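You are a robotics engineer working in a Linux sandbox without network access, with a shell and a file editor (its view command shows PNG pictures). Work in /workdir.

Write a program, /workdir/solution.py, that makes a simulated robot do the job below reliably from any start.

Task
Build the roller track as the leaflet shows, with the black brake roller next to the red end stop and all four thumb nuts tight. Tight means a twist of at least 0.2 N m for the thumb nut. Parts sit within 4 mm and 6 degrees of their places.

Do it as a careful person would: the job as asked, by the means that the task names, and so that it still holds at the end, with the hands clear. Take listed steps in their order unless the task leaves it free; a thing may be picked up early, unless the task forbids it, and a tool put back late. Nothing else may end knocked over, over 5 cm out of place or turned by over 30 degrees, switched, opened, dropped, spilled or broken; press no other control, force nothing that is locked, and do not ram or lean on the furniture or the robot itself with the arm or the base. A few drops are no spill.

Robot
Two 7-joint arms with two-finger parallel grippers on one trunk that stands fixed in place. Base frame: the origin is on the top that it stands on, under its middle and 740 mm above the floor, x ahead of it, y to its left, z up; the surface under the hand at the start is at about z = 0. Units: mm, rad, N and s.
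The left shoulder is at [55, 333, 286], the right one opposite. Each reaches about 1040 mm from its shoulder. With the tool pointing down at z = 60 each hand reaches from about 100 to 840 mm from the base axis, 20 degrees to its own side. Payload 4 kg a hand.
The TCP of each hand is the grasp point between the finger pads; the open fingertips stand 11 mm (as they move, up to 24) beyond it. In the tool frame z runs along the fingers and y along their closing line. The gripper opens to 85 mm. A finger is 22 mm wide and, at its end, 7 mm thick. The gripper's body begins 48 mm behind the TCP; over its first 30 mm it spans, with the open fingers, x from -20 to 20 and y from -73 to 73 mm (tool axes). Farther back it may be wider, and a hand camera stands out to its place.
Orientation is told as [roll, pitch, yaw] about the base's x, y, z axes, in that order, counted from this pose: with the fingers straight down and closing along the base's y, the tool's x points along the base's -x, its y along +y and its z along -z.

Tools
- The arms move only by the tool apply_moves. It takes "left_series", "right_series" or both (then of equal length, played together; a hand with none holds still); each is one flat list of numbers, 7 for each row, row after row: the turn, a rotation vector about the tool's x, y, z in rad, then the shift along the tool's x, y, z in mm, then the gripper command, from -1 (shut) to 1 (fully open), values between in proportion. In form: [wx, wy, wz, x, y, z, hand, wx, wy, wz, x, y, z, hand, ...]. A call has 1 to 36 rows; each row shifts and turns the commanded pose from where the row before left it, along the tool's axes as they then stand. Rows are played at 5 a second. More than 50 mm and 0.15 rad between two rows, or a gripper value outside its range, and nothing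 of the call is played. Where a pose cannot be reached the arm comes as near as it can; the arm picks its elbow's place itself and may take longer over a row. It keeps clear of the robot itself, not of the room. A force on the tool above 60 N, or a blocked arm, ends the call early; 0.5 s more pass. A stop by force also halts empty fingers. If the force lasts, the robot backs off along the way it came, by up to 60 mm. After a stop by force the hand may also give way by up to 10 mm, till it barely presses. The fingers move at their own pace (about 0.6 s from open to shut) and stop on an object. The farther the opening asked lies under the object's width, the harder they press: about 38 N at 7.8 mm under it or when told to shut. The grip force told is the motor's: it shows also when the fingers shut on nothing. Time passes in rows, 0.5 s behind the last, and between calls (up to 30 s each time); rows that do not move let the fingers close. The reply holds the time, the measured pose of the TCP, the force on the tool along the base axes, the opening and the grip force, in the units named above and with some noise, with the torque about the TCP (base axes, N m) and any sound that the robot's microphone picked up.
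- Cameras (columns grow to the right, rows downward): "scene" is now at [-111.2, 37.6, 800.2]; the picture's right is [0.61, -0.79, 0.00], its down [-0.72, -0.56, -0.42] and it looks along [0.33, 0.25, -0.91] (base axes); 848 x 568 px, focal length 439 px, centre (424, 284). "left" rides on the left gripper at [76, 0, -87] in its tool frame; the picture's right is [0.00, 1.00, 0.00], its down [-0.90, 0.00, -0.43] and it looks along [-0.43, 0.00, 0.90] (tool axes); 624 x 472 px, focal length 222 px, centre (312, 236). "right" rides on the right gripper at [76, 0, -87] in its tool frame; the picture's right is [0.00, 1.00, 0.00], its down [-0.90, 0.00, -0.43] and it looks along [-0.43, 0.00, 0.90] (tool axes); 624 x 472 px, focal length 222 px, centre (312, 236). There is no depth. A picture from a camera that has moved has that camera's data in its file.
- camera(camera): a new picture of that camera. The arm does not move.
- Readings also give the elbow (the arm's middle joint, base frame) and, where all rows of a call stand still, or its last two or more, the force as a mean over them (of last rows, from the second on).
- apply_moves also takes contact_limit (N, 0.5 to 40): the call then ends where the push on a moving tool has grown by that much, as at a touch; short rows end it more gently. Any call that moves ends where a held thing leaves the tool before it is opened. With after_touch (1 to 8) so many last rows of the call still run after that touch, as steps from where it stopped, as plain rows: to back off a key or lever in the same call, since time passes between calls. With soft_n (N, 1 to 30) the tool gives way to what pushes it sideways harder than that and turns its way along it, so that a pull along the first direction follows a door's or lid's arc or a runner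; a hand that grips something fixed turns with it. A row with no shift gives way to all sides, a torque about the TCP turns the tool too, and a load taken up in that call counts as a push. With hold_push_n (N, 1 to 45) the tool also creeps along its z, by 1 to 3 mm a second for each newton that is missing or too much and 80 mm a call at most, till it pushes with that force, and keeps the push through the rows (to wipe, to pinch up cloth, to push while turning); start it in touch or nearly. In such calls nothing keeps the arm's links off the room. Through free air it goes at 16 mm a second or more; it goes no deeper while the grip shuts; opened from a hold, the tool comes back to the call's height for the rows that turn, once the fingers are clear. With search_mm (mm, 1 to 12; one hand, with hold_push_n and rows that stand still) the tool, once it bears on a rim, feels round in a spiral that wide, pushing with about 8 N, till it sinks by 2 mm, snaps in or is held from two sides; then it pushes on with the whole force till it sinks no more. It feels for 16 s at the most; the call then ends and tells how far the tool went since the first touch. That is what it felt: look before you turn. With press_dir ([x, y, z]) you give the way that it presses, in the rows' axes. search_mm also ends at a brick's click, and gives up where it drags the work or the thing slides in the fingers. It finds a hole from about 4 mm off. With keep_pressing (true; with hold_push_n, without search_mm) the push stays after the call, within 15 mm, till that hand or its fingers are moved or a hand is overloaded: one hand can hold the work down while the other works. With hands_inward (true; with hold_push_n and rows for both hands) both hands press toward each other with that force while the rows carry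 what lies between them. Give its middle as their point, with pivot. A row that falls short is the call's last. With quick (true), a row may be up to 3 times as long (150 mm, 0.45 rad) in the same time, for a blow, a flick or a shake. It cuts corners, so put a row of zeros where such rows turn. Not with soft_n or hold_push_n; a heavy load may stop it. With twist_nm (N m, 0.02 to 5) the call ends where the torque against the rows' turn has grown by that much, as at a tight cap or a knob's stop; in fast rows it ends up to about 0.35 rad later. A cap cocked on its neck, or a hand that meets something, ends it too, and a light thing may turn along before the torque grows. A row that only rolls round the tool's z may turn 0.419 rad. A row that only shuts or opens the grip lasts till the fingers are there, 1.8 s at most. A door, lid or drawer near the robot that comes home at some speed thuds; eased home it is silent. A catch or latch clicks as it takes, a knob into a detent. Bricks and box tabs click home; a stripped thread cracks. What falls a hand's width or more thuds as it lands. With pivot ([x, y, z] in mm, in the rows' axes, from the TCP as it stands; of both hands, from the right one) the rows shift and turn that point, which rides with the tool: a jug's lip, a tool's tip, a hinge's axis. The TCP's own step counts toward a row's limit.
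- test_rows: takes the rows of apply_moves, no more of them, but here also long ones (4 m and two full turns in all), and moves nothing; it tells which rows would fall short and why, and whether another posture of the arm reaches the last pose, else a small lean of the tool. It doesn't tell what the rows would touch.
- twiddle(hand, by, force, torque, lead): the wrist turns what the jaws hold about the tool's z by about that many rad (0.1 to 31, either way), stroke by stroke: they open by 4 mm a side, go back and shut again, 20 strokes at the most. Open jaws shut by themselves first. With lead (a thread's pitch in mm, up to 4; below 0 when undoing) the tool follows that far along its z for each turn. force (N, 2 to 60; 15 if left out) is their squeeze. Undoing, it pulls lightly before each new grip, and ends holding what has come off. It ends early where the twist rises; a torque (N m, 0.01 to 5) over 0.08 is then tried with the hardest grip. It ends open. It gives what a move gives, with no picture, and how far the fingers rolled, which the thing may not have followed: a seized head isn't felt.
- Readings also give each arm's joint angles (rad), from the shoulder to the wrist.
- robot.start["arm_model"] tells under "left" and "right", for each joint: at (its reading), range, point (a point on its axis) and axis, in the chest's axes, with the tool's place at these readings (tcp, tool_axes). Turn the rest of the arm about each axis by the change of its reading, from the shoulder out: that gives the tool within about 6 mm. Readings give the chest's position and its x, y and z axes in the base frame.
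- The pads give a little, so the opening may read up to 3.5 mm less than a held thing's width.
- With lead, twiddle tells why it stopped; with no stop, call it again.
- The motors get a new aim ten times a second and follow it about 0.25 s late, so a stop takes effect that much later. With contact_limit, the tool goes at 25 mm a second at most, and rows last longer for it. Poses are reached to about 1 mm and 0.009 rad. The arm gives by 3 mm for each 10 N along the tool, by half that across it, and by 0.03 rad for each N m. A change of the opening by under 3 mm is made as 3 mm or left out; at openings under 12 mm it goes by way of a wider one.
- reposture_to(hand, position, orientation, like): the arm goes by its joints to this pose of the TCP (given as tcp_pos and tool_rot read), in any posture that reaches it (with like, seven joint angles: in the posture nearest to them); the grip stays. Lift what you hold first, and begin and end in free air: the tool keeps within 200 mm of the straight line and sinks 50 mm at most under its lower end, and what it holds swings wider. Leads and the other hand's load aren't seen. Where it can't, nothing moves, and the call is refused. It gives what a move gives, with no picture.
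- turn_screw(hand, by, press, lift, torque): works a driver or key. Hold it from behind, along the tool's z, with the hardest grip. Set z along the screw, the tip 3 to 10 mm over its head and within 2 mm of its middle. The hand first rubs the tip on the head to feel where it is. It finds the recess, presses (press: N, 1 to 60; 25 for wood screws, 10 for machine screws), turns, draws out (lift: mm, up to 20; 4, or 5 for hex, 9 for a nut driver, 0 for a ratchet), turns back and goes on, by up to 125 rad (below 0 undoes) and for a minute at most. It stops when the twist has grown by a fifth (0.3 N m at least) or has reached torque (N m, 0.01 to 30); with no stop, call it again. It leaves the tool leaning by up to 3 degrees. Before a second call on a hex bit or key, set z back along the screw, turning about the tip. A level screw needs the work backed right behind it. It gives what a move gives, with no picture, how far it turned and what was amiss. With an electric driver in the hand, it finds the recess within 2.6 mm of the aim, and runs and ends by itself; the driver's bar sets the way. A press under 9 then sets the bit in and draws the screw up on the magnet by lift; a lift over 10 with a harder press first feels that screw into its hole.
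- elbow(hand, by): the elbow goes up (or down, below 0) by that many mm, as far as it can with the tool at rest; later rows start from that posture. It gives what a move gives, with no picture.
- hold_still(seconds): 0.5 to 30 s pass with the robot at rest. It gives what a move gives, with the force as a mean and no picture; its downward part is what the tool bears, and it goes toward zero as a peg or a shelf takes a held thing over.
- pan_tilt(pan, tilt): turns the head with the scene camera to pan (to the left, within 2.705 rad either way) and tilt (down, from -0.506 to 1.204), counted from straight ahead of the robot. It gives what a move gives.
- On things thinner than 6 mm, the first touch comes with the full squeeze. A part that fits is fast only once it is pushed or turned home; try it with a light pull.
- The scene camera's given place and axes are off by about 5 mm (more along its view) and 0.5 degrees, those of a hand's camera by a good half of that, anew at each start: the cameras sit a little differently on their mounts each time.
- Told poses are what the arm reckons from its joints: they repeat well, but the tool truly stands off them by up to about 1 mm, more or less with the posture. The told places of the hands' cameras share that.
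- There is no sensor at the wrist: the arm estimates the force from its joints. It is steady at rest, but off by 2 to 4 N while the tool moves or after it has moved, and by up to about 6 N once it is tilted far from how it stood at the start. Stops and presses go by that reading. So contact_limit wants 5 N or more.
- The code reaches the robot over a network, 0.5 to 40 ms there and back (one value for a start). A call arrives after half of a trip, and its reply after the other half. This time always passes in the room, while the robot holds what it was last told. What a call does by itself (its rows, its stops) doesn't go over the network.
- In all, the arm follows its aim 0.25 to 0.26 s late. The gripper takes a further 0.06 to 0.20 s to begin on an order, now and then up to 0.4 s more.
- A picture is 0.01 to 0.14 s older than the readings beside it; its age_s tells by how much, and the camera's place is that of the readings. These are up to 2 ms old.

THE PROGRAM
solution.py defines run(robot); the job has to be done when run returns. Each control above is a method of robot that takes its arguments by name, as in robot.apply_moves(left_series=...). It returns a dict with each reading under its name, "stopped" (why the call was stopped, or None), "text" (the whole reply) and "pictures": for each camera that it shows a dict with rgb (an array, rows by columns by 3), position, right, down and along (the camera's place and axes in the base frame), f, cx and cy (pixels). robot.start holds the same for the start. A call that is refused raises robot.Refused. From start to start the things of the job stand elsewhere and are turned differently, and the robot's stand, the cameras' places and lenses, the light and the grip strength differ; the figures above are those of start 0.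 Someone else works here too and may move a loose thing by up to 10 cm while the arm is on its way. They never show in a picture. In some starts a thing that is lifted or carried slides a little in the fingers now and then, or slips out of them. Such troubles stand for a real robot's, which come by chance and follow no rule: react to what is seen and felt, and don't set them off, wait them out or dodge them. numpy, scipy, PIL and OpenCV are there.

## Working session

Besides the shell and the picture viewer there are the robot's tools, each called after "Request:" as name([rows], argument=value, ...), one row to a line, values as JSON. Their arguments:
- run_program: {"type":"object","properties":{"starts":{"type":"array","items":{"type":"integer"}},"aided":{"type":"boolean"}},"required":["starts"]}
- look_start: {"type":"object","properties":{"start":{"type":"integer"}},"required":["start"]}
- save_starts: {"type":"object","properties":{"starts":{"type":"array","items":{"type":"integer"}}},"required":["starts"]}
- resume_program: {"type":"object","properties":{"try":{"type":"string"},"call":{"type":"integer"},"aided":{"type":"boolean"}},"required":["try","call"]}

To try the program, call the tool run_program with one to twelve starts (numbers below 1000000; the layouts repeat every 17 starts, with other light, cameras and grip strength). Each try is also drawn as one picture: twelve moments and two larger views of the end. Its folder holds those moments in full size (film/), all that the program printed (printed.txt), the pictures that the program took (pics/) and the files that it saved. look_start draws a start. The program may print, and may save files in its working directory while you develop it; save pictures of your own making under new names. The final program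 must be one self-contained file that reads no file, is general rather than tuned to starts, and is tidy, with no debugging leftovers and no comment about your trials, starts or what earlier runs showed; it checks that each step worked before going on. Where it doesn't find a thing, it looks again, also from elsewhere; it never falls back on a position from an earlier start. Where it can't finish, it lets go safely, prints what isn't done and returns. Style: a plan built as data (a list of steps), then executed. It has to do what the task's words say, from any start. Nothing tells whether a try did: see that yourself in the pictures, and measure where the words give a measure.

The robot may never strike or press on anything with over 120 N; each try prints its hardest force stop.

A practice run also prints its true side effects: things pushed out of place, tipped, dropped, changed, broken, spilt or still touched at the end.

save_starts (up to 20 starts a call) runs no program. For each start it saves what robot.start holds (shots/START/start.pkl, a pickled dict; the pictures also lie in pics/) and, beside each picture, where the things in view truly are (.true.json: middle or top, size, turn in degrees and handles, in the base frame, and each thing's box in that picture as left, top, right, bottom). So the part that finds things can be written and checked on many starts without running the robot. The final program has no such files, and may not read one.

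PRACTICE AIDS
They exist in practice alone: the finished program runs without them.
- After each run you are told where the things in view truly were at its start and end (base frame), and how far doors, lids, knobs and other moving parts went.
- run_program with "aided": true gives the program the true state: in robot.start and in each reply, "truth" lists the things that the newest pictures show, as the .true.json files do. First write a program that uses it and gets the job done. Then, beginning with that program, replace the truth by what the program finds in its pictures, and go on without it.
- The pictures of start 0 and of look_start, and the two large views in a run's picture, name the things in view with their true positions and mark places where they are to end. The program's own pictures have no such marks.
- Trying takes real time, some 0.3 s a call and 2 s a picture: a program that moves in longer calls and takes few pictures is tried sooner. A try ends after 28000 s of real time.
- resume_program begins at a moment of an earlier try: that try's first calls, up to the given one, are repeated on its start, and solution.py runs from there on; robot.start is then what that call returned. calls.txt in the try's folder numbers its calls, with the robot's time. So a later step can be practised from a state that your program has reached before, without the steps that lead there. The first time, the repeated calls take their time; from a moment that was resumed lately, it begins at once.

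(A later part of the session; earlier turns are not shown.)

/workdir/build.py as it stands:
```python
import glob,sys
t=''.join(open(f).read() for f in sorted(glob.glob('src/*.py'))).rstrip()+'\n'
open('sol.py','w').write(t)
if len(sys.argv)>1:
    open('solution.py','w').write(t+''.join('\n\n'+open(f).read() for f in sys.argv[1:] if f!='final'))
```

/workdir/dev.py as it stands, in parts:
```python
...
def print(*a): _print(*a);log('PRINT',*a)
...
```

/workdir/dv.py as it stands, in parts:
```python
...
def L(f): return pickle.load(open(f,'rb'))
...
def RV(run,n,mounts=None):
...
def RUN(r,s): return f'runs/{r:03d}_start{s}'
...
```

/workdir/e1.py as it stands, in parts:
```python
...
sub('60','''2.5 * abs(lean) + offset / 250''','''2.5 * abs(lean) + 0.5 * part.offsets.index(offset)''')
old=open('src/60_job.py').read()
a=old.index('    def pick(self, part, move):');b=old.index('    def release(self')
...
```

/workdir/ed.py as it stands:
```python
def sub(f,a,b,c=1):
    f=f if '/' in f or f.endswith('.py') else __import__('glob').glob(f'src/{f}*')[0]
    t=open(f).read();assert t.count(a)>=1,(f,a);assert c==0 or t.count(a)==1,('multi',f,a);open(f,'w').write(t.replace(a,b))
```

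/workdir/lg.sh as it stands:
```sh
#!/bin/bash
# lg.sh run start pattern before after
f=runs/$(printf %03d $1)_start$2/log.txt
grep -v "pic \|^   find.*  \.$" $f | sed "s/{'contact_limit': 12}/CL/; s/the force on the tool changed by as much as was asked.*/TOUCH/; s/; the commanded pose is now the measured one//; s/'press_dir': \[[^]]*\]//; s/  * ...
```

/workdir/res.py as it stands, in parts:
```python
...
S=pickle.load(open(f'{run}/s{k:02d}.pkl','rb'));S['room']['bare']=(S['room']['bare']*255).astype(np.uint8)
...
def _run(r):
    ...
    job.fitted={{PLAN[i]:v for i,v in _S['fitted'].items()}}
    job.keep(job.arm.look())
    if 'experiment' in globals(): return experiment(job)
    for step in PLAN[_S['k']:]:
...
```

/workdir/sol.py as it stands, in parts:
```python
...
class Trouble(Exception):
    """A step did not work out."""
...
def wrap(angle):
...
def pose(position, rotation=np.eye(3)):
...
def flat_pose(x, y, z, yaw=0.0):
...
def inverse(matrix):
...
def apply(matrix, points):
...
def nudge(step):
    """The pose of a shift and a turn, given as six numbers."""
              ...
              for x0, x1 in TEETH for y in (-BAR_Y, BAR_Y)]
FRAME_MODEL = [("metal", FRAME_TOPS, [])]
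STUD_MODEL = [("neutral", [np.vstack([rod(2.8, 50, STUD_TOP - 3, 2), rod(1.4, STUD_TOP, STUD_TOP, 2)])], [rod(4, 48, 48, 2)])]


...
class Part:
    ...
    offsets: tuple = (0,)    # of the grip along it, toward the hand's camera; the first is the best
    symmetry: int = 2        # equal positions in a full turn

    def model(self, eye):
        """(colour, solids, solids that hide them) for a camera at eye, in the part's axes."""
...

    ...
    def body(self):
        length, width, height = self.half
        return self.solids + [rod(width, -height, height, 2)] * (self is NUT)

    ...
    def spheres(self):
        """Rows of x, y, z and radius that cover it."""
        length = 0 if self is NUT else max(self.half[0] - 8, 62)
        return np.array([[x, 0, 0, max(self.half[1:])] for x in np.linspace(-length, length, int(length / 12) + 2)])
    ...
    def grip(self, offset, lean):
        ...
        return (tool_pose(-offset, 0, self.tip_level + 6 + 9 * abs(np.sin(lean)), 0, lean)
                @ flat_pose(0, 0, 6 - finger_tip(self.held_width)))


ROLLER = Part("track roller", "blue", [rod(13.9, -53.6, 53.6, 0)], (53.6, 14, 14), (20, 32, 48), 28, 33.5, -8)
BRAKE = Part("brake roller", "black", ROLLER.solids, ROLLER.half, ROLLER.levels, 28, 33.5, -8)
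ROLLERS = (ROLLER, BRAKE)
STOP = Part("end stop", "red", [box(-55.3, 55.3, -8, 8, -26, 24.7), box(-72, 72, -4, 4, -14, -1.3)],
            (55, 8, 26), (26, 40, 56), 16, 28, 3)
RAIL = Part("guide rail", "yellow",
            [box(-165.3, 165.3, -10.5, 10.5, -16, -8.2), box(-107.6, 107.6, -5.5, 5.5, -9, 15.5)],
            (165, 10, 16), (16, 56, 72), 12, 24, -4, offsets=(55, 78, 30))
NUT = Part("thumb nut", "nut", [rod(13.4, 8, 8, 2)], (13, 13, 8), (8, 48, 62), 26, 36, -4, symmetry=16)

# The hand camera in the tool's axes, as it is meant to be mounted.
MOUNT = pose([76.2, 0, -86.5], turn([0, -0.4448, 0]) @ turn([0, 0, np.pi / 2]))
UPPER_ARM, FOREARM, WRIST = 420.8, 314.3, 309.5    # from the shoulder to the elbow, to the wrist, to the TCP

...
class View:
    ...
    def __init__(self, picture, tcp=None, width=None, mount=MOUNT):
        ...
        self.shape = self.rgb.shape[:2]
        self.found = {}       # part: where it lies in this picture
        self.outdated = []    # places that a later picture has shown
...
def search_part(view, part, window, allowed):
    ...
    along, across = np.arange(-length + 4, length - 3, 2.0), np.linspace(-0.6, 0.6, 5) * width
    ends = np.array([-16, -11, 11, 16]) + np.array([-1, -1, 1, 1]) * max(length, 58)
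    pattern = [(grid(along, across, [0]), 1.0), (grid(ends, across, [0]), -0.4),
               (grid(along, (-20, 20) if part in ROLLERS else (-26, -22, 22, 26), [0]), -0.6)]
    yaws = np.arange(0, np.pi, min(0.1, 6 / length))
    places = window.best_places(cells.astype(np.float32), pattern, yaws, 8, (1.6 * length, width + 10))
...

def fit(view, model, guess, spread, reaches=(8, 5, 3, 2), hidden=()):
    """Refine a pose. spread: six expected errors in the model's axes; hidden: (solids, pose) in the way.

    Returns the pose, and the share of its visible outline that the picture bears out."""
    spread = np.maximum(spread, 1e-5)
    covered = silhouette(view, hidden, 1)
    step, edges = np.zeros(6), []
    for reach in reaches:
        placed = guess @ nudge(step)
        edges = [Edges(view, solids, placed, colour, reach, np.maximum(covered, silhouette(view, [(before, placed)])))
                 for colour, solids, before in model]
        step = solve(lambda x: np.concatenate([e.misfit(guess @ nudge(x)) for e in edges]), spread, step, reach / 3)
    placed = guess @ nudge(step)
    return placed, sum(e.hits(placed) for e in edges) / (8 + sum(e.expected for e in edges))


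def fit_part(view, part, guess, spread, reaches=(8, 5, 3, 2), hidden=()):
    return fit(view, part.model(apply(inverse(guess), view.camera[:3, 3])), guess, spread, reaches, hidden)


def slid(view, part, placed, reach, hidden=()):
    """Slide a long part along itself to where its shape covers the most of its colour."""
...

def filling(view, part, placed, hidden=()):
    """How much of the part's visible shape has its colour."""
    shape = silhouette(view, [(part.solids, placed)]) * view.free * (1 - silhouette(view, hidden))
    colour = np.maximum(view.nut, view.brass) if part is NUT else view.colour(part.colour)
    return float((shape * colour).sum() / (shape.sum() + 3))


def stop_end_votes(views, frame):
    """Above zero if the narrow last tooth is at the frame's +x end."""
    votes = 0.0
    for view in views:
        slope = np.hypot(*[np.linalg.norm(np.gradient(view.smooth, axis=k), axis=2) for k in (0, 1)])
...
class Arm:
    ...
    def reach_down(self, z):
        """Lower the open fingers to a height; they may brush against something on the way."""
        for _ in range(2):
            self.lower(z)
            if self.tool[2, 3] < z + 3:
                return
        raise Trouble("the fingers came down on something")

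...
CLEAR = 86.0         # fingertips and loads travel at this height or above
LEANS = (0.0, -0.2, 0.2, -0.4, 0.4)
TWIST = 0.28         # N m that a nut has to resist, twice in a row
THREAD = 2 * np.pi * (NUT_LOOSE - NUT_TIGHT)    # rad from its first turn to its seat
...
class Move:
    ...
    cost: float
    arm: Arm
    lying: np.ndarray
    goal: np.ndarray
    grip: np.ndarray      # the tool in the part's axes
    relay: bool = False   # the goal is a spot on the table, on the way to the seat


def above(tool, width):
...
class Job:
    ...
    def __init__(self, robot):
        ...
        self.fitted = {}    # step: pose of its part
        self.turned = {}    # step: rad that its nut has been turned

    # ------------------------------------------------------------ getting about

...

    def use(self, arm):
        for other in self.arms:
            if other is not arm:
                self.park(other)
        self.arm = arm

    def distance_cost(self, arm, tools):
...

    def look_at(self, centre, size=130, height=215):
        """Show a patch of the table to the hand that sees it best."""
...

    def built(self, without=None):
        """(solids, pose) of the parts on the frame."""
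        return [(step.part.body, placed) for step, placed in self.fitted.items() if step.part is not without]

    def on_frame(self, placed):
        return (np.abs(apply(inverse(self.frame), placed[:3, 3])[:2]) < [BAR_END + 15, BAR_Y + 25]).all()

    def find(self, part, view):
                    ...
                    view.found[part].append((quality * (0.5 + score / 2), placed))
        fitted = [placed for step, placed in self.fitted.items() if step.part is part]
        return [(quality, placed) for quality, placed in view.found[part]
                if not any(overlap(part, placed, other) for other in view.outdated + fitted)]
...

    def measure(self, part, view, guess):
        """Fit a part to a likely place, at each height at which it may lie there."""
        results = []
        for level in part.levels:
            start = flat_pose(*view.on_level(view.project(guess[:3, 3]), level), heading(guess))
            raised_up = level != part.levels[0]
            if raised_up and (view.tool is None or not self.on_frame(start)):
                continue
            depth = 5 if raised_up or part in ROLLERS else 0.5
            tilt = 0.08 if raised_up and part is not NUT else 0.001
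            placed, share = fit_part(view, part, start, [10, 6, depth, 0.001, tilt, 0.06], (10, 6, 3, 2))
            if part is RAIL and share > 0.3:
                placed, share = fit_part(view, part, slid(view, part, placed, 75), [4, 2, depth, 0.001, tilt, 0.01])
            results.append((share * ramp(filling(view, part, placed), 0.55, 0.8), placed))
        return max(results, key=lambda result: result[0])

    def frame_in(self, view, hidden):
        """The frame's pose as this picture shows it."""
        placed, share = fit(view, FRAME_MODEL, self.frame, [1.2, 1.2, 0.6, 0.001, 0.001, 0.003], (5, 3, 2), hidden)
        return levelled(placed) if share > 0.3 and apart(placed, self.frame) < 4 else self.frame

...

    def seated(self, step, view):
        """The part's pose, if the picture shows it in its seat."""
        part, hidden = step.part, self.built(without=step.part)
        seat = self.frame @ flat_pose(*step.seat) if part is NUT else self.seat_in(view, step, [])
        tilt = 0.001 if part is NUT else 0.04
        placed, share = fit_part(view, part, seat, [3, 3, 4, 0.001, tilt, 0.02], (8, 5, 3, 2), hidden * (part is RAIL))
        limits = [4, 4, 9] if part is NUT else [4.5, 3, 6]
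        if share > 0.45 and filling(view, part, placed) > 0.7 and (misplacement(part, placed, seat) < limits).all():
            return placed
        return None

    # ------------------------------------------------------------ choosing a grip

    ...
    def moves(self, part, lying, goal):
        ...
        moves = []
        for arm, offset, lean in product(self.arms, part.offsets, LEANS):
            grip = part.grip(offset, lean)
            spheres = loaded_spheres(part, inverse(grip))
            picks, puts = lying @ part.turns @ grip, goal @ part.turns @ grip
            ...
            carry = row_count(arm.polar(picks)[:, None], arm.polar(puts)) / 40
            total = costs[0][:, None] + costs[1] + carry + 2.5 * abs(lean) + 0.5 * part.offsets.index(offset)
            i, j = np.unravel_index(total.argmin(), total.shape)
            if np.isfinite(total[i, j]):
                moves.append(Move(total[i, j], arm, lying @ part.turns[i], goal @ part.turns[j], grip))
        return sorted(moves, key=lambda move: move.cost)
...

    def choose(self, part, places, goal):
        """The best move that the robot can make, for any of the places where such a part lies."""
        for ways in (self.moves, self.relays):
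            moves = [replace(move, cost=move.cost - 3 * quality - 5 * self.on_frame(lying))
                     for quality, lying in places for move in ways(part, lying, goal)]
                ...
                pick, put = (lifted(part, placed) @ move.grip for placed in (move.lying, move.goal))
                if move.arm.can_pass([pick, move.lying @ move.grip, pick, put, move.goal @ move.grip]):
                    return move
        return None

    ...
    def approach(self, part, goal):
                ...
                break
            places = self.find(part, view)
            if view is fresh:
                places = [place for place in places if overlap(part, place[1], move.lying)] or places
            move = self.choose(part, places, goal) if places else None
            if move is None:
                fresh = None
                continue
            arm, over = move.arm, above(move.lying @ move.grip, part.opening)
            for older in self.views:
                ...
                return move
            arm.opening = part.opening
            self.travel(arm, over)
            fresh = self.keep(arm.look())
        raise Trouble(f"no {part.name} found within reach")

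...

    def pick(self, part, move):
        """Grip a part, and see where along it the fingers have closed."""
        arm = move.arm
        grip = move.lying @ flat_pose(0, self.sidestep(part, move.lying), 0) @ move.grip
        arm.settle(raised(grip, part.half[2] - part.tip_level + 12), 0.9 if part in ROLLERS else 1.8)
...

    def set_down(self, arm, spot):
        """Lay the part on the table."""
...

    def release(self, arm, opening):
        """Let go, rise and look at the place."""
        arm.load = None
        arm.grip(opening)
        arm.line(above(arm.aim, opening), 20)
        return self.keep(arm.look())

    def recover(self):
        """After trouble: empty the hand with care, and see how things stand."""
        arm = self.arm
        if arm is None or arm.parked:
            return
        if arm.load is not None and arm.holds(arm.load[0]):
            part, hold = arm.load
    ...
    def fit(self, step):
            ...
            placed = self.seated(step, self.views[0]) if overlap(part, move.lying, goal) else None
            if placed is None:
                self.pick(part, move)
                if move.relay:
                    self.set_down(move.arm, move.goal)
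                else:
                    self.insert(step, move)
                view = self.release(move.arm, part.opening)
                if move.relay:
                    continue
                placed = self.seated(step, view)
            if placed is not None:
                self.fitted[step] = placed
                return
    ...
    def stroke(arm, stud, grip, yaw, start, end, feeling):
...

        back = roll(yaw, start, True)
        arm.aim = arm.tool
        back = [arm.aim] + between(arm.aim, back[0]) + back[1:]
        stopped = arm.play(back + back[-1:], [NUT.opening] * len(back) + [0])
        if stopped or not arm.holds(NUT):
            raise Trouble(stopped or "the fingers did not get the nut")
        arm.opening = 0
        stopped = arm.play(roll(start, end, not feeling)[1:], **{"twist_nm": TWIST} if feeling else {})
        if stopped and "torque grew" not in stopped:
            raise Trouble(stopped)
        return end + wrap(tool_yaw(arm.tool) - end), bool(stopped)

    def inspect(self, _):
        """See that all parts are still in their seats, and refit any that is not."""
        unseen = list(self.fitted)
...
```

View /workdir/v/a.png

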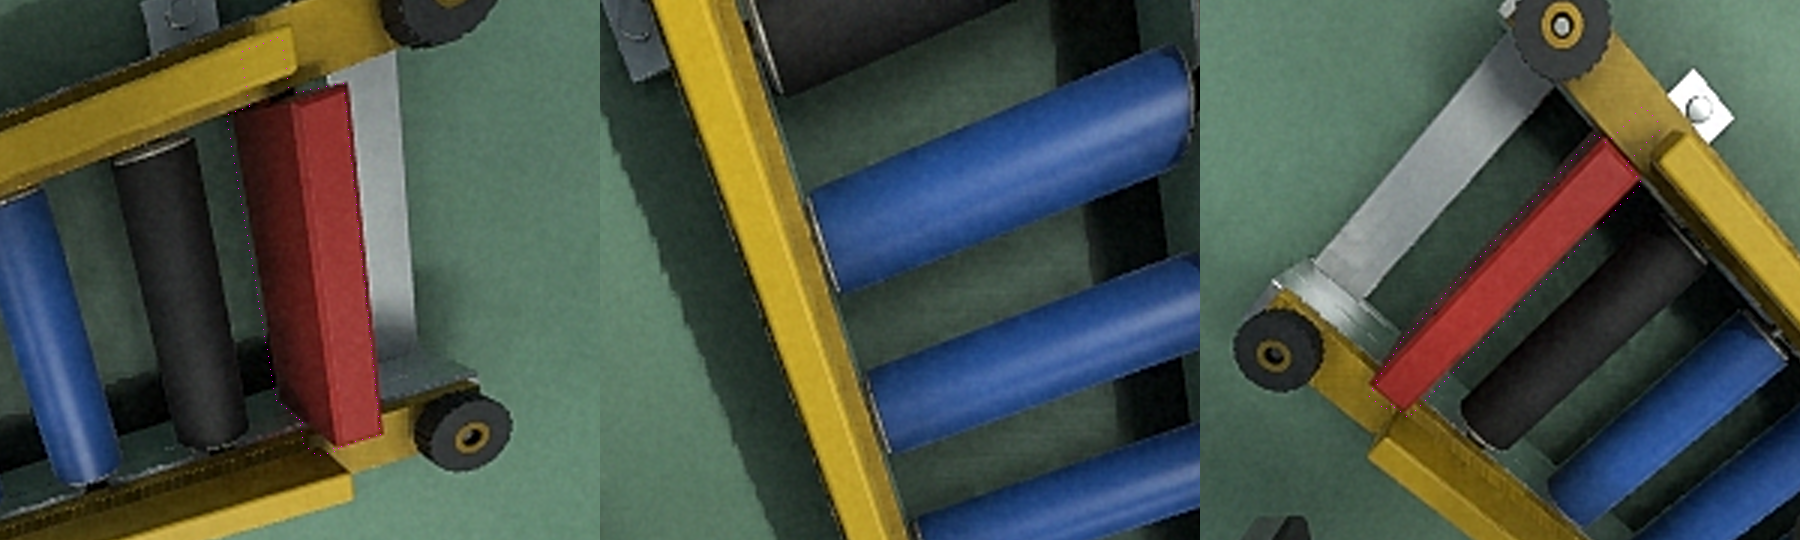

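```bash
cd /workdir && cat > _e.py <<'EOF'
from ed import sub
sub('15','''FRAME_MODEL = [("metal", FRAME_TOPS, [])]
STUD_MODEL = [("neutral", [np.vstack([rod(2.8, 50, STUD_TOP - 3, 2), rod(1.4, STUD_TOP, STUD_TOP, 2)])], [rod(4, 48, 48, 2)])]
''','''

def frame_model(_):
    return [("metal", FRAME_TOPS, [])]


def stud_model(_):
    shank = np.vstack([rod(2.8, 50, STUD_TOP - 3, 2), rod(1.4, STUD_TOP, STUD_TOP, 2)])
    return [("neutral", [shank], [rod(4, 48, 48, 2)])]
''')
sub('20','''        self.found = {}       # part''','''        self.sights = [self]  # with any picture from beside it that adds depth
        self.found = {}       # part''')
t=open('src/40_fit.py').read()
a=t.index("def fit(view");b=t.index("def slid(")
t=t[:a]+'''def fit(view, model, guess, spread, reaches=(8, 5, 3, 2), hidden=()):
    """Refine a pose. spread: six expected errors in the model's axes; hidden: (solids, pose) in the way.

    Returns the pose, and the share of its visible outline that the pictures bear out."""
    spread = np.maximum(spread, 1e-5)
    layers = [(sight, silhouette(sight, hidden, 1), *layer)
              for sight in view.sights for layer in model(apply(inverse(guess), sight.camera[:3, 3]))]
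    step, edges = np.zeros(6), []
    for reach in reaches:
        placed = guess @ nudge(step)
        edges = [Edges(sight, solids, placed, colour, reach, np.maximum(covered, silhouette(sight, [(before, placed)])))
                 for sight, covered, colour, solids, before in layers]
        step = solve(lambda x: np.concatenate([e.misfit(guess @ nudge(x)) for e in edges]), spread, step, reach / 3)
    placed = guess @ nudge(step)
    return placed, sum(e.hits(placed) for e in edges) / (8 + sum(e.expected for e in edges))


'''+t[b:]
a=t.index("def filling(");b=t.index("def stop_end_votes")
t=t[:a]+'''def filling(view, part, placed, hidden=()):
    """How much of the part's visible shape has its colour."""
    filled, area = 0.0, 3.0
    for sight in view.sights:
        shape = silhouette(sight, [(part.solids, placed)]) * sight.free * (1 - silhouette(sight, hidden))
        colour = np.maximum(sight.nut, sight.brass) if part is NUT else sight.colour(part.colour)
        filled, area = filled + (shape * colour).sum(), area + shape.sum()
    return float(filled / area)


'''+t[b:]
open('src/40_fit.py','w').write(t)
import re
t=open('src/60_job.py').read()
t=re.sub(r'fit_part\(view, part, ','fit(view, part.model, ',t).replace('FRAME_MODEL','frame_model').replace('STUD_MODEL','stud_model')
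open('src/60_job.py','w').write(t)
sub('60','''    def look_at(self, centre''','''    def look_in_depth(self, arm):
        """A picture with a second one from beside it, for things whose height is in doubt."""
        view, here = arm.look(), arm.aim
        sides = np.array([raised(here, 15) @ flat_pose(0, shift, 0) for shift in (110, -110, 70, -70)])
        costs = effort(arm, self.room, sides, arm.spheres) + [0, 0, 1, 1]
        if np.isfinite(costs.min()):
            arm.line(sides[costs.argmin()])
            view.sights.append(arm.look())
            arm.line(here)
        return self.keep(view)

    def look_at(self, centre''')
sub('60','''    def on_frame(self, placed):
        return (np.abs(apply(inverse(self.frame), placed[:3, 3])[:2]) < [BAR_END + 15, BAR_Y + 25]).all()
''','''    def on_frame(self, placed, half_length=0):
        points = apply(inverse(self.frame) @ placed, grid(np.linspace(-1, 1, 7) * half_length, [0], [0]))
        return (np.abs(points[:, :2]) < [BAR_END + 12, BAR_Y + 22]).all(1).any()
''')
t=open('src/60_job.py').read()
a=t.index("    def measure(self");b=t.index("    def frame_in(")
t=t[:a]+'''    def measure(self, part, view, guess):
        """Fit a part to a likely place, in each way in which it may lie there."""
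        ways = [(part.levels[0], 0.0)]
        if view.tool is not None and self.on_frame(guess, part.half[0]):
            ways += [(level, 0.0) for level in part.levels[1:]]
            if len(view.sights) > 1 and part is not NUT:
                ways += product((part.half[2] + 22, part.levels[1] + 10), np.array([-1, 1]) * 18 / part.half[0])
        results = []
        for level, tilt in ways:
            start = flat_pose(*view.on_level(view.project(guess[:3, 3]), level), heading(guess)) @ nudge([0, 0, 0, 0, tilt, 0])
            depth, rock = 5 if part in ROLLERS else 0.5, 0.001
            if level != part.levels[0]:
                depth, rock = (5, 0.08) if len(view.sights) > 1 else (2, 0.005)
            placed, share = fit(view, part.model, start, [10, 6, depth, 0.001, rock, 0.06], (10, 6, 3, 2))
            if part is RAIL and share > 0.3:
                placed, share = fit(view, part.model, slid(view, part, placed, 75), [4, 2, depth, 0.001, rock, 0.01])
            results.append((share * ramp(filling(view, part, placed), 0.55, 0.8), placed))
        return max(results, key=lambda result: result[0])

'''+t[b:]
a=t.index("    def seated(self");b=t.index("    # ------------------------------------------------------------ choosing a grip")
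t=t[:a]+'''    def seated(self, step, view):
        """The part's pose, if the picture shows it in its seat."""
        part = step.part
        hidden = self.built({RAIL: (*ROLLERS, STOP, NUT), NUT: ()}.get(part, (RAIL,)))
        seat = self.frame @ flat_pose(*step.seat) if part is NUT else self.seat_in(view, step, [])
        rock = 0.001 if part is NUT else 0.005 if part is RAIL and len(view.sights) == 1 else 0.04
        placed, share = fit(view, part.model, seat, [3, 2, 3, 0.001, rock, 0.02], hidden=hidden)
        limits = [4, 4, 9] if part is NUT else [4.5, 4, 6]
        shown = share > 0.4 and filling(view, part, placed, hidden) > 0.7
        return placed if shown and (misplacement(part, placed, seat) < limits).all() else None

'''+t[b:]
open('src/60_job.py','w').write(t)
sub('60','''    def built(self, without=None):
        """(solids, pose) of the parts on the frame."""
        return [(step.part.body, placed) for step, placed in self.fitted.items() if step.part is not without]''','''    def built(self, kinds=(*ROLLERS, STOP, RAIL, NUT)):
        """(solids, pose) of the parts on the frame."""
        return [(step.part.body, placed) for step, placed in self.fitted.items() if step.part in kinds]''')
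sub('60','''            fresh = self.keep(arm.look())
''','''            fresh = self.look_in_depth(arm) if self.on_frame(move.lying, part.half[0]) else self.keep(arm.look())
''')
sub('60','''    def release(self, arm, opening):
        """Let go, rise and look at the place."""
        arm.load = None
        arm.grip(opening)
        arm.line(above(arm.aim, opening), 20)
        return self.keep(arm.look())
''','''    def release(self, arm, opening, in_depth=False):
        """Let go, rise and look at the place."""
        arm.load = None
        arm.grip(opening)
        arm.line(above(arm.aim, opening), 20)
        return self.look_in_depth(arm) if in_depth else self.keep(arm.look())
''')
sub('60','view = self.release(move.arm, part.opening)','view = self.release(move.arm, part.opening, part is RAIL and not move.relay)')
sub('60','5 * self.on_frame(lying))','5 * self.on_frame(lying, part.half[0]))')
sub('50','''        """Lower the open fingers to a height; they may brush against something on the way."""
        for _ in range(2):
            self.lower(z)
            if self.tool[2, 3] < z + 3:
                return
''','''        """Lower the open fingers to a height. Where they wedge beside a neighbour, they spread to make room."""
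        for _ in range(3):
            self.lower(z)
            if self.tool[2, 3] < z + 3:
                return
            self.play([self.aim] * 2, [self.opening + 6, self.opening])
''')
t=open('src/60_job.py').read()
a=t.index("        back = roll(yaw, start, True)");b=t.index("    def inspect(self, _):")
t=t[:a]+'''        back = roll(yaw, start, True)
        arm.aim = arm.tool
        back[:1] = between(arm.aim, back[0])
        stopped = arm.play(back + back[-1:], [NUT.opening] * len(back) + [0])
        if stopped or not arm.holds(NUT):
            raise Trouble(stopped or "the fingers did not get the nut")
        arm.opening = 0
        stopped = arm.play(roll(start, end, not feeling)[1:], **{"twist_nm": TWIST} if feeling else {})
        arm.grip(NUT.opening)
        if stopped and "torque grew" not in stopped:
            raise Trouble(stopped)
        return end + wrap(tool_yaw(arm.tool) - end), bool(stopped)

'''+t[b:]
t=t.replace('"""See that all parts are still in their seats, and refit any that is not."""','"""See that all parts are still in their seats."""')
open('src/60_job.py','w').write(t)
EOF
python3 _e.py && cat >> dv.py <<'EOF'
def fit_part(v,part,*a,**k): return fit(v,part.model,*a,**k)
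EOF
python3 build.py dev.py && python3 -m pyflakes sol.py 2>/dev/null | head; for f in runs/01[1235]_*/log.txt; do grep -H -B3 "held thing left" $f | grep "apply" | tail -2 | sed 's/ \+/ /g' | cut -c6-110; done
```

```text
013_start0/log.txt- [114 apply l 1 t=155.2] [462.6 20.8 55.7] w 15.9 37.7 F [0.3 0.7 2.3] Tz 0.17 q [ 0.3
013_start0/log.txt: [116 apply l 16 t=156.9] [453.3 49.8 142.3] w 0.0 30.5 F [0.8 1.1 1.7] Tz 0.05 q [ 0.
013_start1/log.txt- [119 apply r 1 t=161.8] [ 391.7 -455.6 53.9] w 16.0 23.0 F [1.7 0.9 2.1] Tz -0.01 q [
013_start1/log.txt: [121 apply r 12 t=163.5] [ 390.5 -444.6 140.5] w 0.0 19.2 F [-0.5 0.8 -1.2] Tz -0.06 
013_start12/log.txt: [353 apply l 36 t=695.3] [244.7 380.1 89.8] w 0.0 21.4 F [0.8 1.4 0.9] Tz 0.13 q [-0
013_start12/log.txt- [354 apply l 1 t=696.4] [244.7 380.1 89.7] w 36.1 0.1 F [1.4 1. 0. ] Tz 0.17 q [-0.5
013_start2/log.txt: [229 apply l 36 t=414.7] [239.2 430. 91. ] w 0.0 19.3 F [-0.9 -1. 0.6] Tz -0.01 q [-1
013_start2/log.txt- [230 apply l 1 t=415.9] [239.2 430. 91. ] w 36.0 0.0 F [-0.2 -1.1 -1.3] Tz 0.05 q [-1
013_start4/log.txt- [165 apply l 1 t=224.9] [298.5 14.1 28.6] w 26.7 27.9 F [0.8 0.5 0.9] Tz -0.03 q [ 0.
013_start4/log.txt: [167 apply l 23 t=228.2] [402. 258.1 110.9] w 0.0 19.9 F [ 0.6 -0.8 -0.5] Tz -0.03 q 
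013_start8/log.txt- [374 apply l 5 t=674.0] [235.3 118.1 88.2] w 26.4 43.9 F [-1.2 -0.4 0.4] Tz 0.03 q [ 
013_start8/log.txt: [375 apply l 9 t=674.9] [233.4 115.8 109.9] w 0.0 34.8 F [ 0.7 1.2 -0.1] Tz -0.03 q [
015_start10/log.txt- [301 apply r 13 t=608.9] [369.2 226.6 79.3] w 26.9 21.5 F [-9.3 -7.9 3.2] Tz 0.0 q [
015_start10/log.txt: [302 apply r 7 t=611.6] [395.8 227.4 81.2] w 0.0 17.2 F [ 3.4 3.1 -1.5] Tz 0.0 q [ 1
015_start6/log.txt- [192 apply l 1 t=224.1] [244.4 85.3 29. ] w 26.1 35.7 F [-0.9 -0.5 -1.1] Tz 0.15 q [ 
015_start6/log.txt: [194 apply l 20 t=226.7] [366.1 265.7 109.9] w 0.0 27.1 F [-0.2 -0.6 -2.2] Tz 0.07 q 
```

```bash
cd /workdir && cp -r src src_016 && cat > _e.py <<'EOF'
from ed import sub
sub('15','''    symmetry: int = 2        # equal positions in a full turn
''','''    symmetry: int = 2        # equal positions in a full turn
    upright: "Part" = None   # the kind that this one is, fallen on its side
''')
sub('15','''        length, width, height = self.half
        return self.solids + [rod(width, -height, height, 2)] * (self is NUT)''','''        _, width, height = self.half
        return self.solids + [rod(width, -height, height, 2)] * (self is NUT)''')
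sub('15','length = 0 if self is NUT else max(self.half[0] - 8, 62)','length = 0 if self.colour == "nut" else max(self.half[0] - 8, 62)')
sub('15','''                @ flat_pose(0, 0, 6 - finger_tip(self.held_width)))

''','''                @ flat_pose(0, 0, 6 - finger_tip(self.held_width)))

    @cached_property
    def grips(self):
        """All grips that differ, each with its cost."""
        return [(flat_pose(0, 0, 0, yaw) @ self.grip(offset, lean), 0.5 * rank + 2.5 * abs(lean))
                for rank, offset in enumerate(self.offsets) for lean in (0.0, -0.2, 0.2, -0.4, 0.4)
                for yaw in ((0, np.pi) if self.symmetry == 1 else (0,))]

    def fallen(self, offset):
        """The same part on its side, where the fingers take it by its top and its foot."""
        length, width, height = self.half
        return Part(self.name, self.colour, [apply(ON_SIDE, solid) for solid in self.solids], (length, height, width),
                    (width, BAR_TOP + width), 2 * height - 0.5, 2 * height + 14, 2 - width, (offset,), 1, self)

''')
sub('15','''ROLLER = Part("track''','''ON_SIDE = nudge([0, 0, 0, np.pi / 2, 0, 0])
ROLLER = Part("track''')
sub('15','''symmetry=16)
''','''symmetry=16)
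FALLEN = {STOP: STOP.fallen(30), RAIL: RAIL.fallen(55)}
''')
sub('30','''    ends = np.array([-16, -11, 11, 16]) + np.array([-1, -1, 1, 1]) * max(length, 58)
    pattern = [(grid(along, across, [0]), 1.0), (grid(ends, across, [0]), -0.4),
               (grid(along, (-20, 20) if part in ROLLERS else (-26, -22, 22, 26), [0]), -0.6)]
''','''    ends = np.outer((-1, 1), length + np.array([14, 19])).ravel()
    sides = np.outer((-1, 1), width + np.array([6] if part in ROLLERS else [13, 17])).ravel()
    pattern = [(grid(along, across, [0]), 1.0), (grid(ends, across, [0]), -0.4), (grid(along, sides, [0]), -0.6)]
''')
sub('60','LEANS = (0.0, -0.2, 0.2, -0.4, 0.4)\n','')
sub('60','''    arm: Arm
    lying''','''    arm: Arm
    part: Part
    lying''')
sub('60','''    relay: bool = False   # the goal is a spot on the table, on the way to the seat
''','''    relay: bool = False   # the goal is a spot on the table, on the way to the seat
    taking: np.ndarray = None    # in the part's axes, the other hand's tool that takes it over at the goal
''')
sub('60','''        self.turned = {}    # step: rad that its nut has been turned
''','''        self.turned = {}    # step: rad that its nut has been turned
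        self.upset = False  # something has gone wrong, so parts may have fallen over
''')
sub('60','''    def use(self, arm):
        for other in self.arms:
            if other is not arm:
                self.park(other)
        self.arm = arm
''','''    def other(self, arm):
        return self.arms[arm is self.arms[0]]

    def use(self, arm):
        self.arm = arm
        self.park(self.other(arm))
''')
sub('60','if step.part is part]\n        return [(quality','if step.part in (part, part.upright)]\n        return [(quality')
sub('60','''        for level, tilt in ways:
            start = flat_pose(*view.on_level(view.project(guess[:3, 3]), level), heading(guess)) @ nudge([0, 0, 0, 0, tilt, 0])
''','''        for (level, tilt), yaw in product(ways, (0, np.pi) if part.symmetry == 1 else (0,)):
            start = flat_pose(*view.on_level(view.project(guess[:3, 3]), level), heading(guess) + yaw)
            start = start @ nudge([0, 0, 0, 0, tilt, 0])
''')
sub('60','if part is RAIL and share > 0.3:','if RAIL in (part, part.upright) and share > 0.3:')
sub('60','''        for arm, offset, lean in product(self.arms, part.offsets, LEANS):
            grip = part.grip(offset, lean)
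''','''        for arm, (grip, awkward) in product(self.arms, part.grips):
''')
sub('60',''' + carry + 2.5 * abs(lean) + 0.5 * part.offsets.index(offset)''',''' + carry + awkward''')
sub('60','Move(total[i, j], arm, lying','Move(total[i, j], arm, part, lying')
sub('60','''    def choose(self, part, places, goal):
        """The best move that the robot can make, for any of the places where such a part lies."""
        for ways in (self.moves, self.relays):
''','''    def exchanges(self, part, lying, _):
        """Ways to take a fallen part to where the other hand can take it by its top."""
        moves = []
        for x, z, yaw in product((320, 250, 390), (220, 300), (0, 0.5, -0.5, np.pi, np.pi + 0.5, np.pi - 0.5)):
            meeting = flat_pose(x, 0, z, yaw) @ nudge([0, 0, 0, -np.pi / 4, 0, 0])
            for move in self.moves(part, lying, meeting):
                far_end = flat_pose(0, 0, 0, np.pi * (move.grip[0, 3] < 0))
                taking = ON_SIDE @ far_end @ part.upright.grip(part.offsets[0], 0)
                tools = np.array([meeting @ taking, meeting @ taking @ STAND_OFF])
                cost = effort(self.other(move.arm), self.room, tools, hand_spheres(part.opening)).max()
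                if move.arm.side * np.cos(yaw) > 0 and np.isfinite(cost):
                    moves.append(replace(move, cost=move.cost + cost, taking=taking))
        return moves

    def choose(self, part, places, goal):
        """The best move that the robot can make, for any of the places where such a part lies."""
        for ways in (self.exchanges,) if part.upright else (self.moves, self.relays):
''')
sub('60','''                if move.arm.can_pass([pick, move.lying @ move.grip, pick, put, move.goal @ move.grip]):
                    return move
''','''                if move.arm.can_pass([pick, move.lying @ move.grip, pick, put, move.goal @ move.grip]) \\
                        and (move.taking is None or self.other(move.arm).can_pass([move.goal @ move.taking])):
                    return move
''')
sub('60','''            places = self.find(part, view)
            if view is fresh:
                places = [place for place in places if overlap(part, place[1], move.lying)] or places
            move = self.choose(part, places, goal) if places else None
''','''            kind = FALLEN.get(part, part) if self.upset and not self.find(part, view) else part
            places = self.find(kind, view)
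            if view is fresh:
                places = [place for place in places if overlap(kind, place[1], move.lying)] or places
            move = self.choose(kind, places, goal) if places else None
''')
sub('60','above(move.lying @ move.grip, part.opening)','above(move.lying @ move.grip, kind.opening)')
sub('60','''            arm.opening = part.opening
            self.travel(arm, over)''','''            arm.opening = kind.opening
            self.travel(arm, over)''')
sub('60','''    def pick(self, part, move):
        """Grip a part, and see where along it the fingers have closed."""
        arm = move.arm
''','''    def pick(self, move):
        """Grip a part, and see where along it the fingers have closed."""
        arm, part = move.arm, move.part
''')
sub('60','''    def set_down(self, arm, spot):''','''    def hand_over(self, move):
        """Pass a fallen part to the other hand, which gets it upright, and lay it down again."""
        giver, taker, part = move.arm, self.other(move.arm), move.part
        self.travel(giver, move.goal @ inverse(giver.load[1]))
        self.measure_load(giver, giver.look())
        grip = giver.tool @ giver.load[1] @ move.taking
        taker.opening = part.upright.opening + 12
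        self.travel(taker, grip @ STAND_OFF)
        if not taker.ease(grip):
            taker.grip(0)
        leaving = giver if taker.holds(part.upright) else taker
        taker.load = part.upright, inverse(move.taking) @ ON_SIDE
        leaving.load = None
        leaving.grip(part.opening if leaving is giver else part.upright.opening + 12)
        self.arm = self.other(leaving)
        leaving.line(leaving.aim @ STAND_OFF)
        self.recover()

    def set_down(self, arm, spot):''')
sub('60','''        arm = self.arm
        if arm is None or arm.parked:
            return
''','''        arm, self.upset = self.arm, True
        if arm is None or arm.parked:
            return
        with suppress(Trouble):
            self.use(arm)
''')
sub('60','''            if placed is None:
                self.pick(part, move)
                if move.relay:
                    self.set_down(move.arm, move.goal)
                else:
                    self.insert(step, move)
                view = self.release(move.arm, part.opening, part is RAIL and not move.relay)
                if move.relay:
                    continue
                placed = self.seated(step, view)
''','''            if placed is None:
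                self.pick(move)
                if move.taking is not None:
                    self.hand_over(move)
                    continue
                if move.relay:
                    self.set_down(move.arm, move.goal)
                    self.release(move.arm, move.part.opening)
                    continue
                self.insert(step, move)
                placed = self.seated(step, self.release(move.arm, part.opening, part is RAIL))
''')
sub('60','''TWIST = 0.28 ''','''STAND_OFF = flat_pose(0, 0, -70)    # of a hand from a part that the other one holds
TWIST = 0.28 ''')
sub('res.py',"    job.keep(job.arm.look())\n","    job.keep(job.arm.look());job.upset=True\n")
EOF
python3 _e.py && python3 build.py dev.py && W=130 ./lg.sh 13 0 "held thing left" 2 8; sed -n 114,124p runs/013_start0/calls.txt
```

```text
 [114 l 1 t=155.2] [462.6 20.8 55.7] w 15.9 37.7 F [0.3 0.7 2.3] Tz 0.17 q [ 0.3 1. -0.8 -0. ] 
 measure_load [ 5.9 0.3 29.2 2.2 186.7 -2.6] change [ -3.6 -0.9 -13.3] err [-0.8 -0.3 -0.1] 0.3
 [116 l 16 t=156.9] [453.3 49.8 142.3] w 0.0 30.5 F [0.8 1.1 1.7] Tz 0.05 q [ 0.2 0.9 -0.8 -0. ] stopped in row 7 (left hand): the
PRINT fit the end stop: stopped in row 7 (left hand): the held thing left the tool
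 [117 l 1 t=158.1] [453.7 49.9 142.6] w 34.0 0.1 F [1.4 1.2 1.8] Tz 0.1 q [ 0.2 0.9 -0.8 -0. ] 
 [118 l 2 t=159.0] [452.8 49.8 177.6] w 34.0 0.1 F [ 0.3 0.7 -0.5] Tz -0.11 q [ 0.2 0.8 -0.9 -0. ] 
 [121 l 11 t=162.5] [304.5 -8.3 215.5] w 85.3 0.1 F [0.9 0. 0.5] Tz 0.12 q [ 0.2 0.7 -1.3 0.7] 
 [123 l 21 t=168.5] [304.5 751. 214.4] w 85.3 0.0 F [ 0.5 -0.1 0.7] Tz 0.15 q [-1.7 0.9 -1.4 1.6] 
 [125 l 12 t=171.8] [375. 370.9 215. ] w 85.3 0.0 F [-0.9 0.4 0.4] Tz 0.04 q [-0.7 0.6 -1. -0.2] 
 [127 l 12 t=175.1] [184.6 6. 215.2] w 85.3 0.0 F [0.3 0.6 0.7] Tz 0.07 q [ 0.2 0.5 -1. -1.4] 
 [129 l 22 t=180.3] [104.3 670.7 214.4] w 85.3 0.1 F [1.2 1.9 0.6] Tz 0.1 q [-2.4 0.7 -1.5 1.5] 
114 155.2 s apply_moves
115 155.2 s camera
116 156.9 s apply_moves
117 158.1 s apply_moves
118 159.0 s apply_moves
119 159.0 s camera
120 159.3 s camera
121 162.5 s apply_moves
122 162.6 s camera
123 168.5 s apply_moves
124 168.5 s camera
```

```bash
cd /workdir && python3 res.py 13 0 7 && python3 - <<'EOF'
from dv import *
run=RUN(13,0);S=L(run+'/s07.pkl');J=Job.__new__(Job);J.frame=S['frame'];J.room=Room.__new__(Room);J.room.__dict__.update(S['room']);J.fitted={PLAN[i]:v for i,v in S['fitted'].items()}
for n in (119,120,122,126,128):
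    v=RV(run,n);t=time.time()
    print(n,[(round(q,2),p[:3,3].round(),round(np.degrees(heading(p)))) for q,p in J.find(STOP,v)],[(round(q,2),p[:3,3].round(),round(np.degrees(heading(p)))) for q,p in J.find(FALLEN[STOP],v)],[(x['centre'],x['yaw']) for x in v.c['truth'] if x['name']=='end stop'],round(time.time()-t,1))
EOF
```

```text
resume at call 106
119 [] [(np.float64(0.89), array([444.,   2.,   8.]), -82)] [([444.0, 2.0, 8.0], -168.0)] 0.4
120 [] [(np.float64(0.84), array([434.,   3.,   8.]), -81)] [([444.0, 2.0, 8.0], -168.0)] 0.5
122 [] [(np.float64(0.83), array([445.,   2.,   8.]), -82)] [([444.0, 2.0, 8.0], -168.0)] 0.4
126 [] [] [([444.0, 2.0, 8.0], -168.0)] 0.3
128 [] [] [([444.0, 2.0, 8.0], -168.0)] 0.4
```

Request:
resume_program(try="013_start0", call=118, aided=true)

```text
start 0: the program ran to its end; ended at 882 s after 401 calls; force stops 0; side effects: none; picture: runs/016_start0/film.png
truly, at the start (base frame, mm): track roller middle [188.0, 785.0, 22.0], turned 118.0 degrees; track roller middle [208.0, 747.0, 22.0], turned 118.0 degrees; track roller middle [248.0, 670.0, 22.0], turned 118.0 degrees; track roller middle [268.0, 632.0, 22.0], turned 118.0 degrees; brake roller middle [226.0, 713.0, 22.0], turned 118.0 degrees; end stop middle [462.0, 21.0, 26.0], turned -160.0 degrees; guide rail middle [445.0, 307.0, 16.0], turned 95.0 degrees; guide rail middle [203.0, 133.0, 16.0], turned -15.0 degrees; thumb nut middle [210.0, -33.0, 8.0], turned 0.0 degrees; thumb nut middle [98.0, 32.0, 8.0], turned 36.0 degrees; thumb nut middle [200.0, 41.0, 8.0], turned -43.0 degrees; thumb nut middle [347.0, 27.0, 8.0], turned 11.0 degrees; roller rest middle [227.0, 711.0, 6.0], turned -62.0 degrees; yellow route label middle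 [266.0, 1056.0, 75.0], turned -90.0 degrees; network card middle [380.0, -150.0, 26.0], turned -90.0 degrees; roll guide middle [285.0, -125.0, 27.0], turned -90.0 degrees
truly, at the end (base frame, mm): track roller middle [304.0, 396.0, 30.0], turned 90.0 degrees; track roller middle [305.0, 345.0, 30.0], turned 90.0 degrees; track roller middle [305.0, 445.0, 30.0], turned 90.0 degrees; track roller middle [305.0, 495.0, 30.0], turned 90.0 degrees; brake roller middle [305.0, 296.0, 30.0], turned 90.0 degrees; end stop middle [304.0, 255.0, 40.0], turned -90.0 degrees; guide rail middle [237.0, 370.0, 56.0], turned 90.0 degrees; guide rail middle [374.0, 371.0, 56.0], turned -90.0 degrees; thumb nut middle [373.0, 522.0, 56.0], turned -28.0 degrees; thumb nut middle [373.0, 218.0, 56.0], turned -36.0 degrees; thumb nut middle [237.0, 218.0, 56.0], turned -68.0 degrees; thumb nut middle [237.0, 522.0, 56.0], turned 90.0 degrees; leaflet middle [619.0, 390.0, 133.0], turned -90.0 degrees; roller rest middle [227.0, 710.0, 6.0], turned -62.0 degrees
fit the end stop: stopped in row 5 (right hand): the held thing left the tool; the commanded pose is now the measured one
```

```bash
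cd /workdir && W=175 ./lg.sh 16 0 "find end stop 0" 0 62; grep -h stroke runs/016_start0/log.txt | awk '{printf "%s%s ",$2,$3}'
```

```text
 find end stop 0.89 [443.5 1.9 8.3 -82. -0. ] err [-0.5 -0.1 0.3] 86.0 .
 choose left -1.56 [443.5 1.9 8.3 -82. -0. ] lean -0.0 off 30 relay False
 [4 l 4 t=161.6] [448.2 -28.4 102.9] w 65.9 0.0 F [-0.3 0.8 0.6] Tz 0.09 q [ 0.3 0.9 -0.9 0.1] 
 find end stop 0.72 [444.3 2. 8.5 -81.9 0. ] err [0.3 0. 0.5] 86.1 .
 test right hand would fall short: row 10, 11, 12, 13 (row 10: the arm would meet the other arm; short by 28.0 mm and 0.192 rad; another posture of the arm reaches the last po
 test right hand would fall short: row 10, 11, 12, 13 (row 10: the arm would meet the other arm; short by 27.0 mm and 0.192 rad; another posture of the arm reaches the last po
 test right hand would fall short: row 14, 15 (row 14: the arm would meet the other arm; short by 31.0 mm and 0.262 rad; no clear posture reaches the last pose from here; it d
 test right hand would fall short: row 10, 11, 12, 13 (row 10: the arm would meet the other arm; short by 28.0 mm and 0.192 rad; another posture of the arm reaches the last po
 test right hand would fall short: row 10, 11, 12, 13 (row 10: the arm would meet the other arm; short by 27.0 mm and 0.192 rad; another posture of the arm reaches the last po
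 test right hand would fall short: row 10, 11, 12, 13 (row 10: the arm would meet the other arm; short by 28.0 mm and 0.192 rad; another posture of the arm reaches the last po
 test right hand would fall short: row 10, 11, 12, 13 (row 10: the arm would meet the other arm; short by 27.0 mm and 0.192 rad; another posture of the arm reaches the last po
 test right hand would fall short: row 8 (row 8: the arm would meet the other arm; short by 106.0 mm and 0.436 rad; no clear posture reaches the last pose from here)
 test right hand would fall short: row 14, 15 (row 14: the arm would meet the other arm; short by 31.0 mm and 0.262 rad; no clear posture reaches the last pose from here; it d
 test right hand would fall short: row 8 (row 8: the arm would meet the other arm; short by 106.0 mm and 0.436 rad; no clear posture reaches the last pose from here)
 choose left -0.18 [444.3 2. 8.5 -81.9 0. ] lean -0.0 off 30 relay False
 [28 l 2 t=163.9] [448.9 -27.8 49.1] w 65.9 0.0 F [0.6 0.5 1.6] Tz 0.2 q [ 0.3 1. -0.9 0.1] 
 [29 l 6 t=165.6] CL [448.7 -27.3 22.4] w 65.9 0.0 F [-0.2 -1.1 1.2] Tz 0.25 q [ 0.3 1. -0.8 0.1] 
 [30 l 1 t=167.0] [449.1 -27.4 23.6] w 52.1 37.8 F [ 0. -0.5 2.9] Tz 0.12 q [ 0.3 1. -0.8 0. ] 
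 measure_load [ -29.8 0.6 14.7 -1.2 -0.2 3140.6] change [0. 0.3 0.8] err [-0.7 -0. 0.8] -50.8
 [32 l 19 t=171.4] [280. 11.3 309.7] w 52.1 37.5 F [ 2.6 0.3 -2.4] Tz -0.26 q [-1. 0.4 -1.8 -0.5] 
 measure_load [ -29.7 0.8 14.1 -15. -0.7 3138.9] change [0.1 0.7 8.8] err [0.2 0.9 1.2] 89.5
 [34 r 36 t=179.2] [ 425.9 -230.2 312.4] w 40.5 0.0 F [ 0.6 -0.6 -0.3] Tz 0.09 q [ 0.8 -0.1 0.5 1.4] 
 [35 r 12 t=182.1] [220.9 -68. 369.6] w 40.5 0.0 F [ 1.7 -0.4 -3.4] Tz 0.31 q [ 1.6 -0.6 0.7 2.3] 
 [36 r 14 t=185.4] CL [221.1 -18.9 319.7] w 40.5 0.0 F [ 1.7 -1.7 -1.6] Tz 0.29 q [ 1.9 -0.5 0.9 2.3] 
 [37 r 1 t=186.5] [221.1 -19. 319.6] w 15.9 38.2 F [ 2.8 -0.9 -0.7] Tz 0.4 q [ 1.9 -0.5 0.9 2.3] 
 [38 l 1 t=187.6] [280.2 11.3 309.9] w 65.9 0.1 F [ 2.6 0.2 -1.5] Tz -0.22 q [-1. 0.4 -1.8 -0.5] 
 [39 l 3 t=188.8] [280.7 60.5 359.3] w 65.9 0.0 F [ 2.3 -0.8 -2.2] Tz -0.39 q [-1.3 0.5 -2. -0.5] 
 [40 l 28 t=195.0] [-77.7 737.5 310.8] w 65.9 0.0 F [ 0.1 1.3 -0.1] Tz 0.11 q [-2.6 0.5 -1.1 -0.3] 
 [41 r 7 t=197.7] [282.8 -36.2 138.2] w 15.9 37.9 F [ 1.9 -0.5 1. ] Tz 0.0 q [1.6 0.5 1. 2.8] 
 measure_load [-29.3 -0.1 28.5 -0.4 -10.9 0.3] change [ -0.7 -1. -10.9] err [ 1.1 0.6 -0.3] 0.5
 [43 r 3 t=198.9] [283.9 -36. 68.2] w 15.9 38.2 F [-0.3 -1.5 0.2] Tz -0.01 q [1.4 0.6 0.7 2.8] 
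 [44 r 4 t=200.2] CL [283.9 -35.4 54.1] w 15.9 38.4 F [ 2.1 -0.1 2.7] Tz 0.01 q [1.3 0.6 0.6 2.8] 
 [45 r 1 t=200.9] CL [283.9 -35.2 54.1] w 15.9 37.5 F [ 0.9 -1. 6. ] Tz 0.0 q [1.3 0.6 0.5 2.7] 
 [46 r 1 t=202.4] [283.9 -35.3 54. ] w 34.0 0.0 F [2.2 0. 0. ] Tz 0.02 q [1.3 0.6 0.5 2.7] 
 [47 r 3 t=203.6] [283.6 -36.3 109.1] w 34.0 0.0 F [ 2.8 -1.2 0.9] Tz 0.05 q [1.4 0.5 0.6 2.7] 
 find end stop 0.84 [313.2 -35.8 25.6 -0.6 -0. ] err [ 0.2 0.2 -0.4] 0.4 .
 find end stop 0.84 [313.2 -35.8 25.6 -0.6 -0. ] err [ 0.2 0.2 -0.4] 0.4 .
 choose right -2.33 [313.2 -35.8 25.6 -0.6 -0. ] lean -0.0 off 0 relay False
 [50 r 2 t=204.7] [314.5 -36.2 109. ] w 28.1 0.1 F [ 1. -1. 0.1] Tz -0.07 q [1.3 0.5 0.6 2.7] 
 find end stop 0.74 [315.6 -35.6 25.8 -0.6 -0. ] err [ 2.6 0.4 -0.2] 0.4 .
 find end stop 0.74 [315.6 -35.6 25.8 -0.6 -0. ] err [ 2.6 0.4 -0.2] 0.4 .
 choose right -2.02 [315.6 -35.6 25.8 -0.6 -0. ] lean -0.0 off 0 relay False
 [53 r 1 t=205.6] [316.6 -36.4 88. ] w 28.1 0.1 F [ 1.6 0.4 -0.3] Tz 0.01 q [1.2 0.6 0.6 2.7] 
 [54 r 7 t=207.5] CL [316.3 -36.1 53. ] w 28.1 0.0 F [ 2.3 -2. 0.9] Tz 0.0 q [1.2 0.6 0.5 2.7] 
 [55 r 1 t=208.8] [316.2 -36.1 53.2] w 15.9 37.6 F [ 2.2 -1.9 1.2] Tz -0.01 q [1.2 0.6 0.5 2.7] 
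 measure_load [ 3.7 -0. 27.3 -0.5 -1.6 0.7] change [-3.1 0.1 -1.6] err [-0.4 0.9 -0.1] 0.5
 [57 r 14 t=210.2] [316.5 -35.9 138. ] w 0.0 29.7 F [ 0.8 0.3 -0.7] Tz -0.02 q [1.3 0.4 0.6 2.6] stopped in row 5 (right hand): the held thing left the tool
PRINT fit the end stop: stopped in row 5 (right hand): the held thing left the tool
 [58 r 1 t=211.3] [316.6 -35.8 138.1] w 34.0 0.2 F [ 0.6 -1. -1.3] Tz -0.01 q [1.3 0.4 0.6 2.6] 
 [59 r 2 t=212.2] [316. -36.4 173.1] w 34.0 0.1 F [0.9 0.1 0.6] Tz -0.04 q [1.3 0.4 0.6 2.6] 
 find end stop 0.91 [317.5 -11.1 8.2 172.2 0. ] err [0.5 0.9 0.2] -89.8 .
 choose right -2.06 [317.5 -11.1 8.2 172.2 0. ] lean -0.0 off 30 relay False
 [63 r 3 t=214.8] [287.5 -7.1 103.5] w 65.9 0.1 F [ 1.7 0.6 -0.1] Tz 0.06 q [1.3 0.5 0.5 2.5] 
 find end stop 0.91 [317. -11.2 8.4 172.1 0. ] err [-0. 0.8 0.4] -89.9 .
 choose right -2.10 [317. -11.2 8.4 172.1 0. ] lean -0.0 off 30 relay False
 [67 r 2 t=217.0] [287. -7.5 49.2] w 65.9 0.1 F [ 2.5 1.5 -1.5] Tz -0.01 q [1.3 0.6 0.5 2.5] 
 [68 r 6 t=218.7] CL [287.4 -7.3 22.7] w 65.9 0.0 F [ 1.4 -1.7 0.5] Tz 0.05 q [1.2 0.7 0.4 2.6] 
 [69 r 1 t=220.3] [287. -7.2 23.2] w 52.1 37.5 F [ 1.5 -3.1 -1.2] Tz -0.01 q [1.2 0.7 0.4 2.6] 
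 measure_load [ -29.3 0.4 14.7 2.6 -0.4 3137.9] change [ 1. 0. -1.6] err [0.1 0.2 0.4] 76.4
 [71 r 13 t=225.6] [359.1 4.9 230.3] w 52.1 38.0 F [ 0.3 -1.7 -0.7] Tz 0.24 q [-0.3 0.3 -1.2 2.2] 
 measure_load [ -29. 0.5 14.6 6.7 -0.8 3137.2] change [ 0.3 0.2 -2.6] err [-0.3 0.3 1.4] -89.5
 [73 l 29 t=231.9] [448.5 44.8 286.9] w 40.0 0.0 F [ 1.5 1.6 -1.4] Tz -0.13 q [-0.4 1. -1.4 -0.3] 
 [74 l 15 t=235.4] CL [423.9 1.5 237.5] w 40.0 0.1 F [1.7 0.5 0.2] Tz -0.01 q [-0.4 1. -1.4 -0.3] 
3.1- 4.8- 4.8- 4.8- 4.8- 4.8- 4.8- 3.8- 2.0feel 0.7STOP 0.2STOP 0.4- 4.8- 4.8- 4.8- 4.8- 4.8- 4.8- 4.8- 2.1- 2.0feel 2.0feel 2.0feel 1.4STOP 0.4STOP 0.4- 4.8- 4.8- 4.8- 4.8- 4.8- 4.8- 4.8- 2.1- 2.0feel 0.6STOP 0.4STOP 0.4- 4.8- 4.8- 4.8- 4.8- 4.8- 4.8- 4.8- 2.1- 2.0feel 0.9STOP 0.1STOP 0.4- 
```

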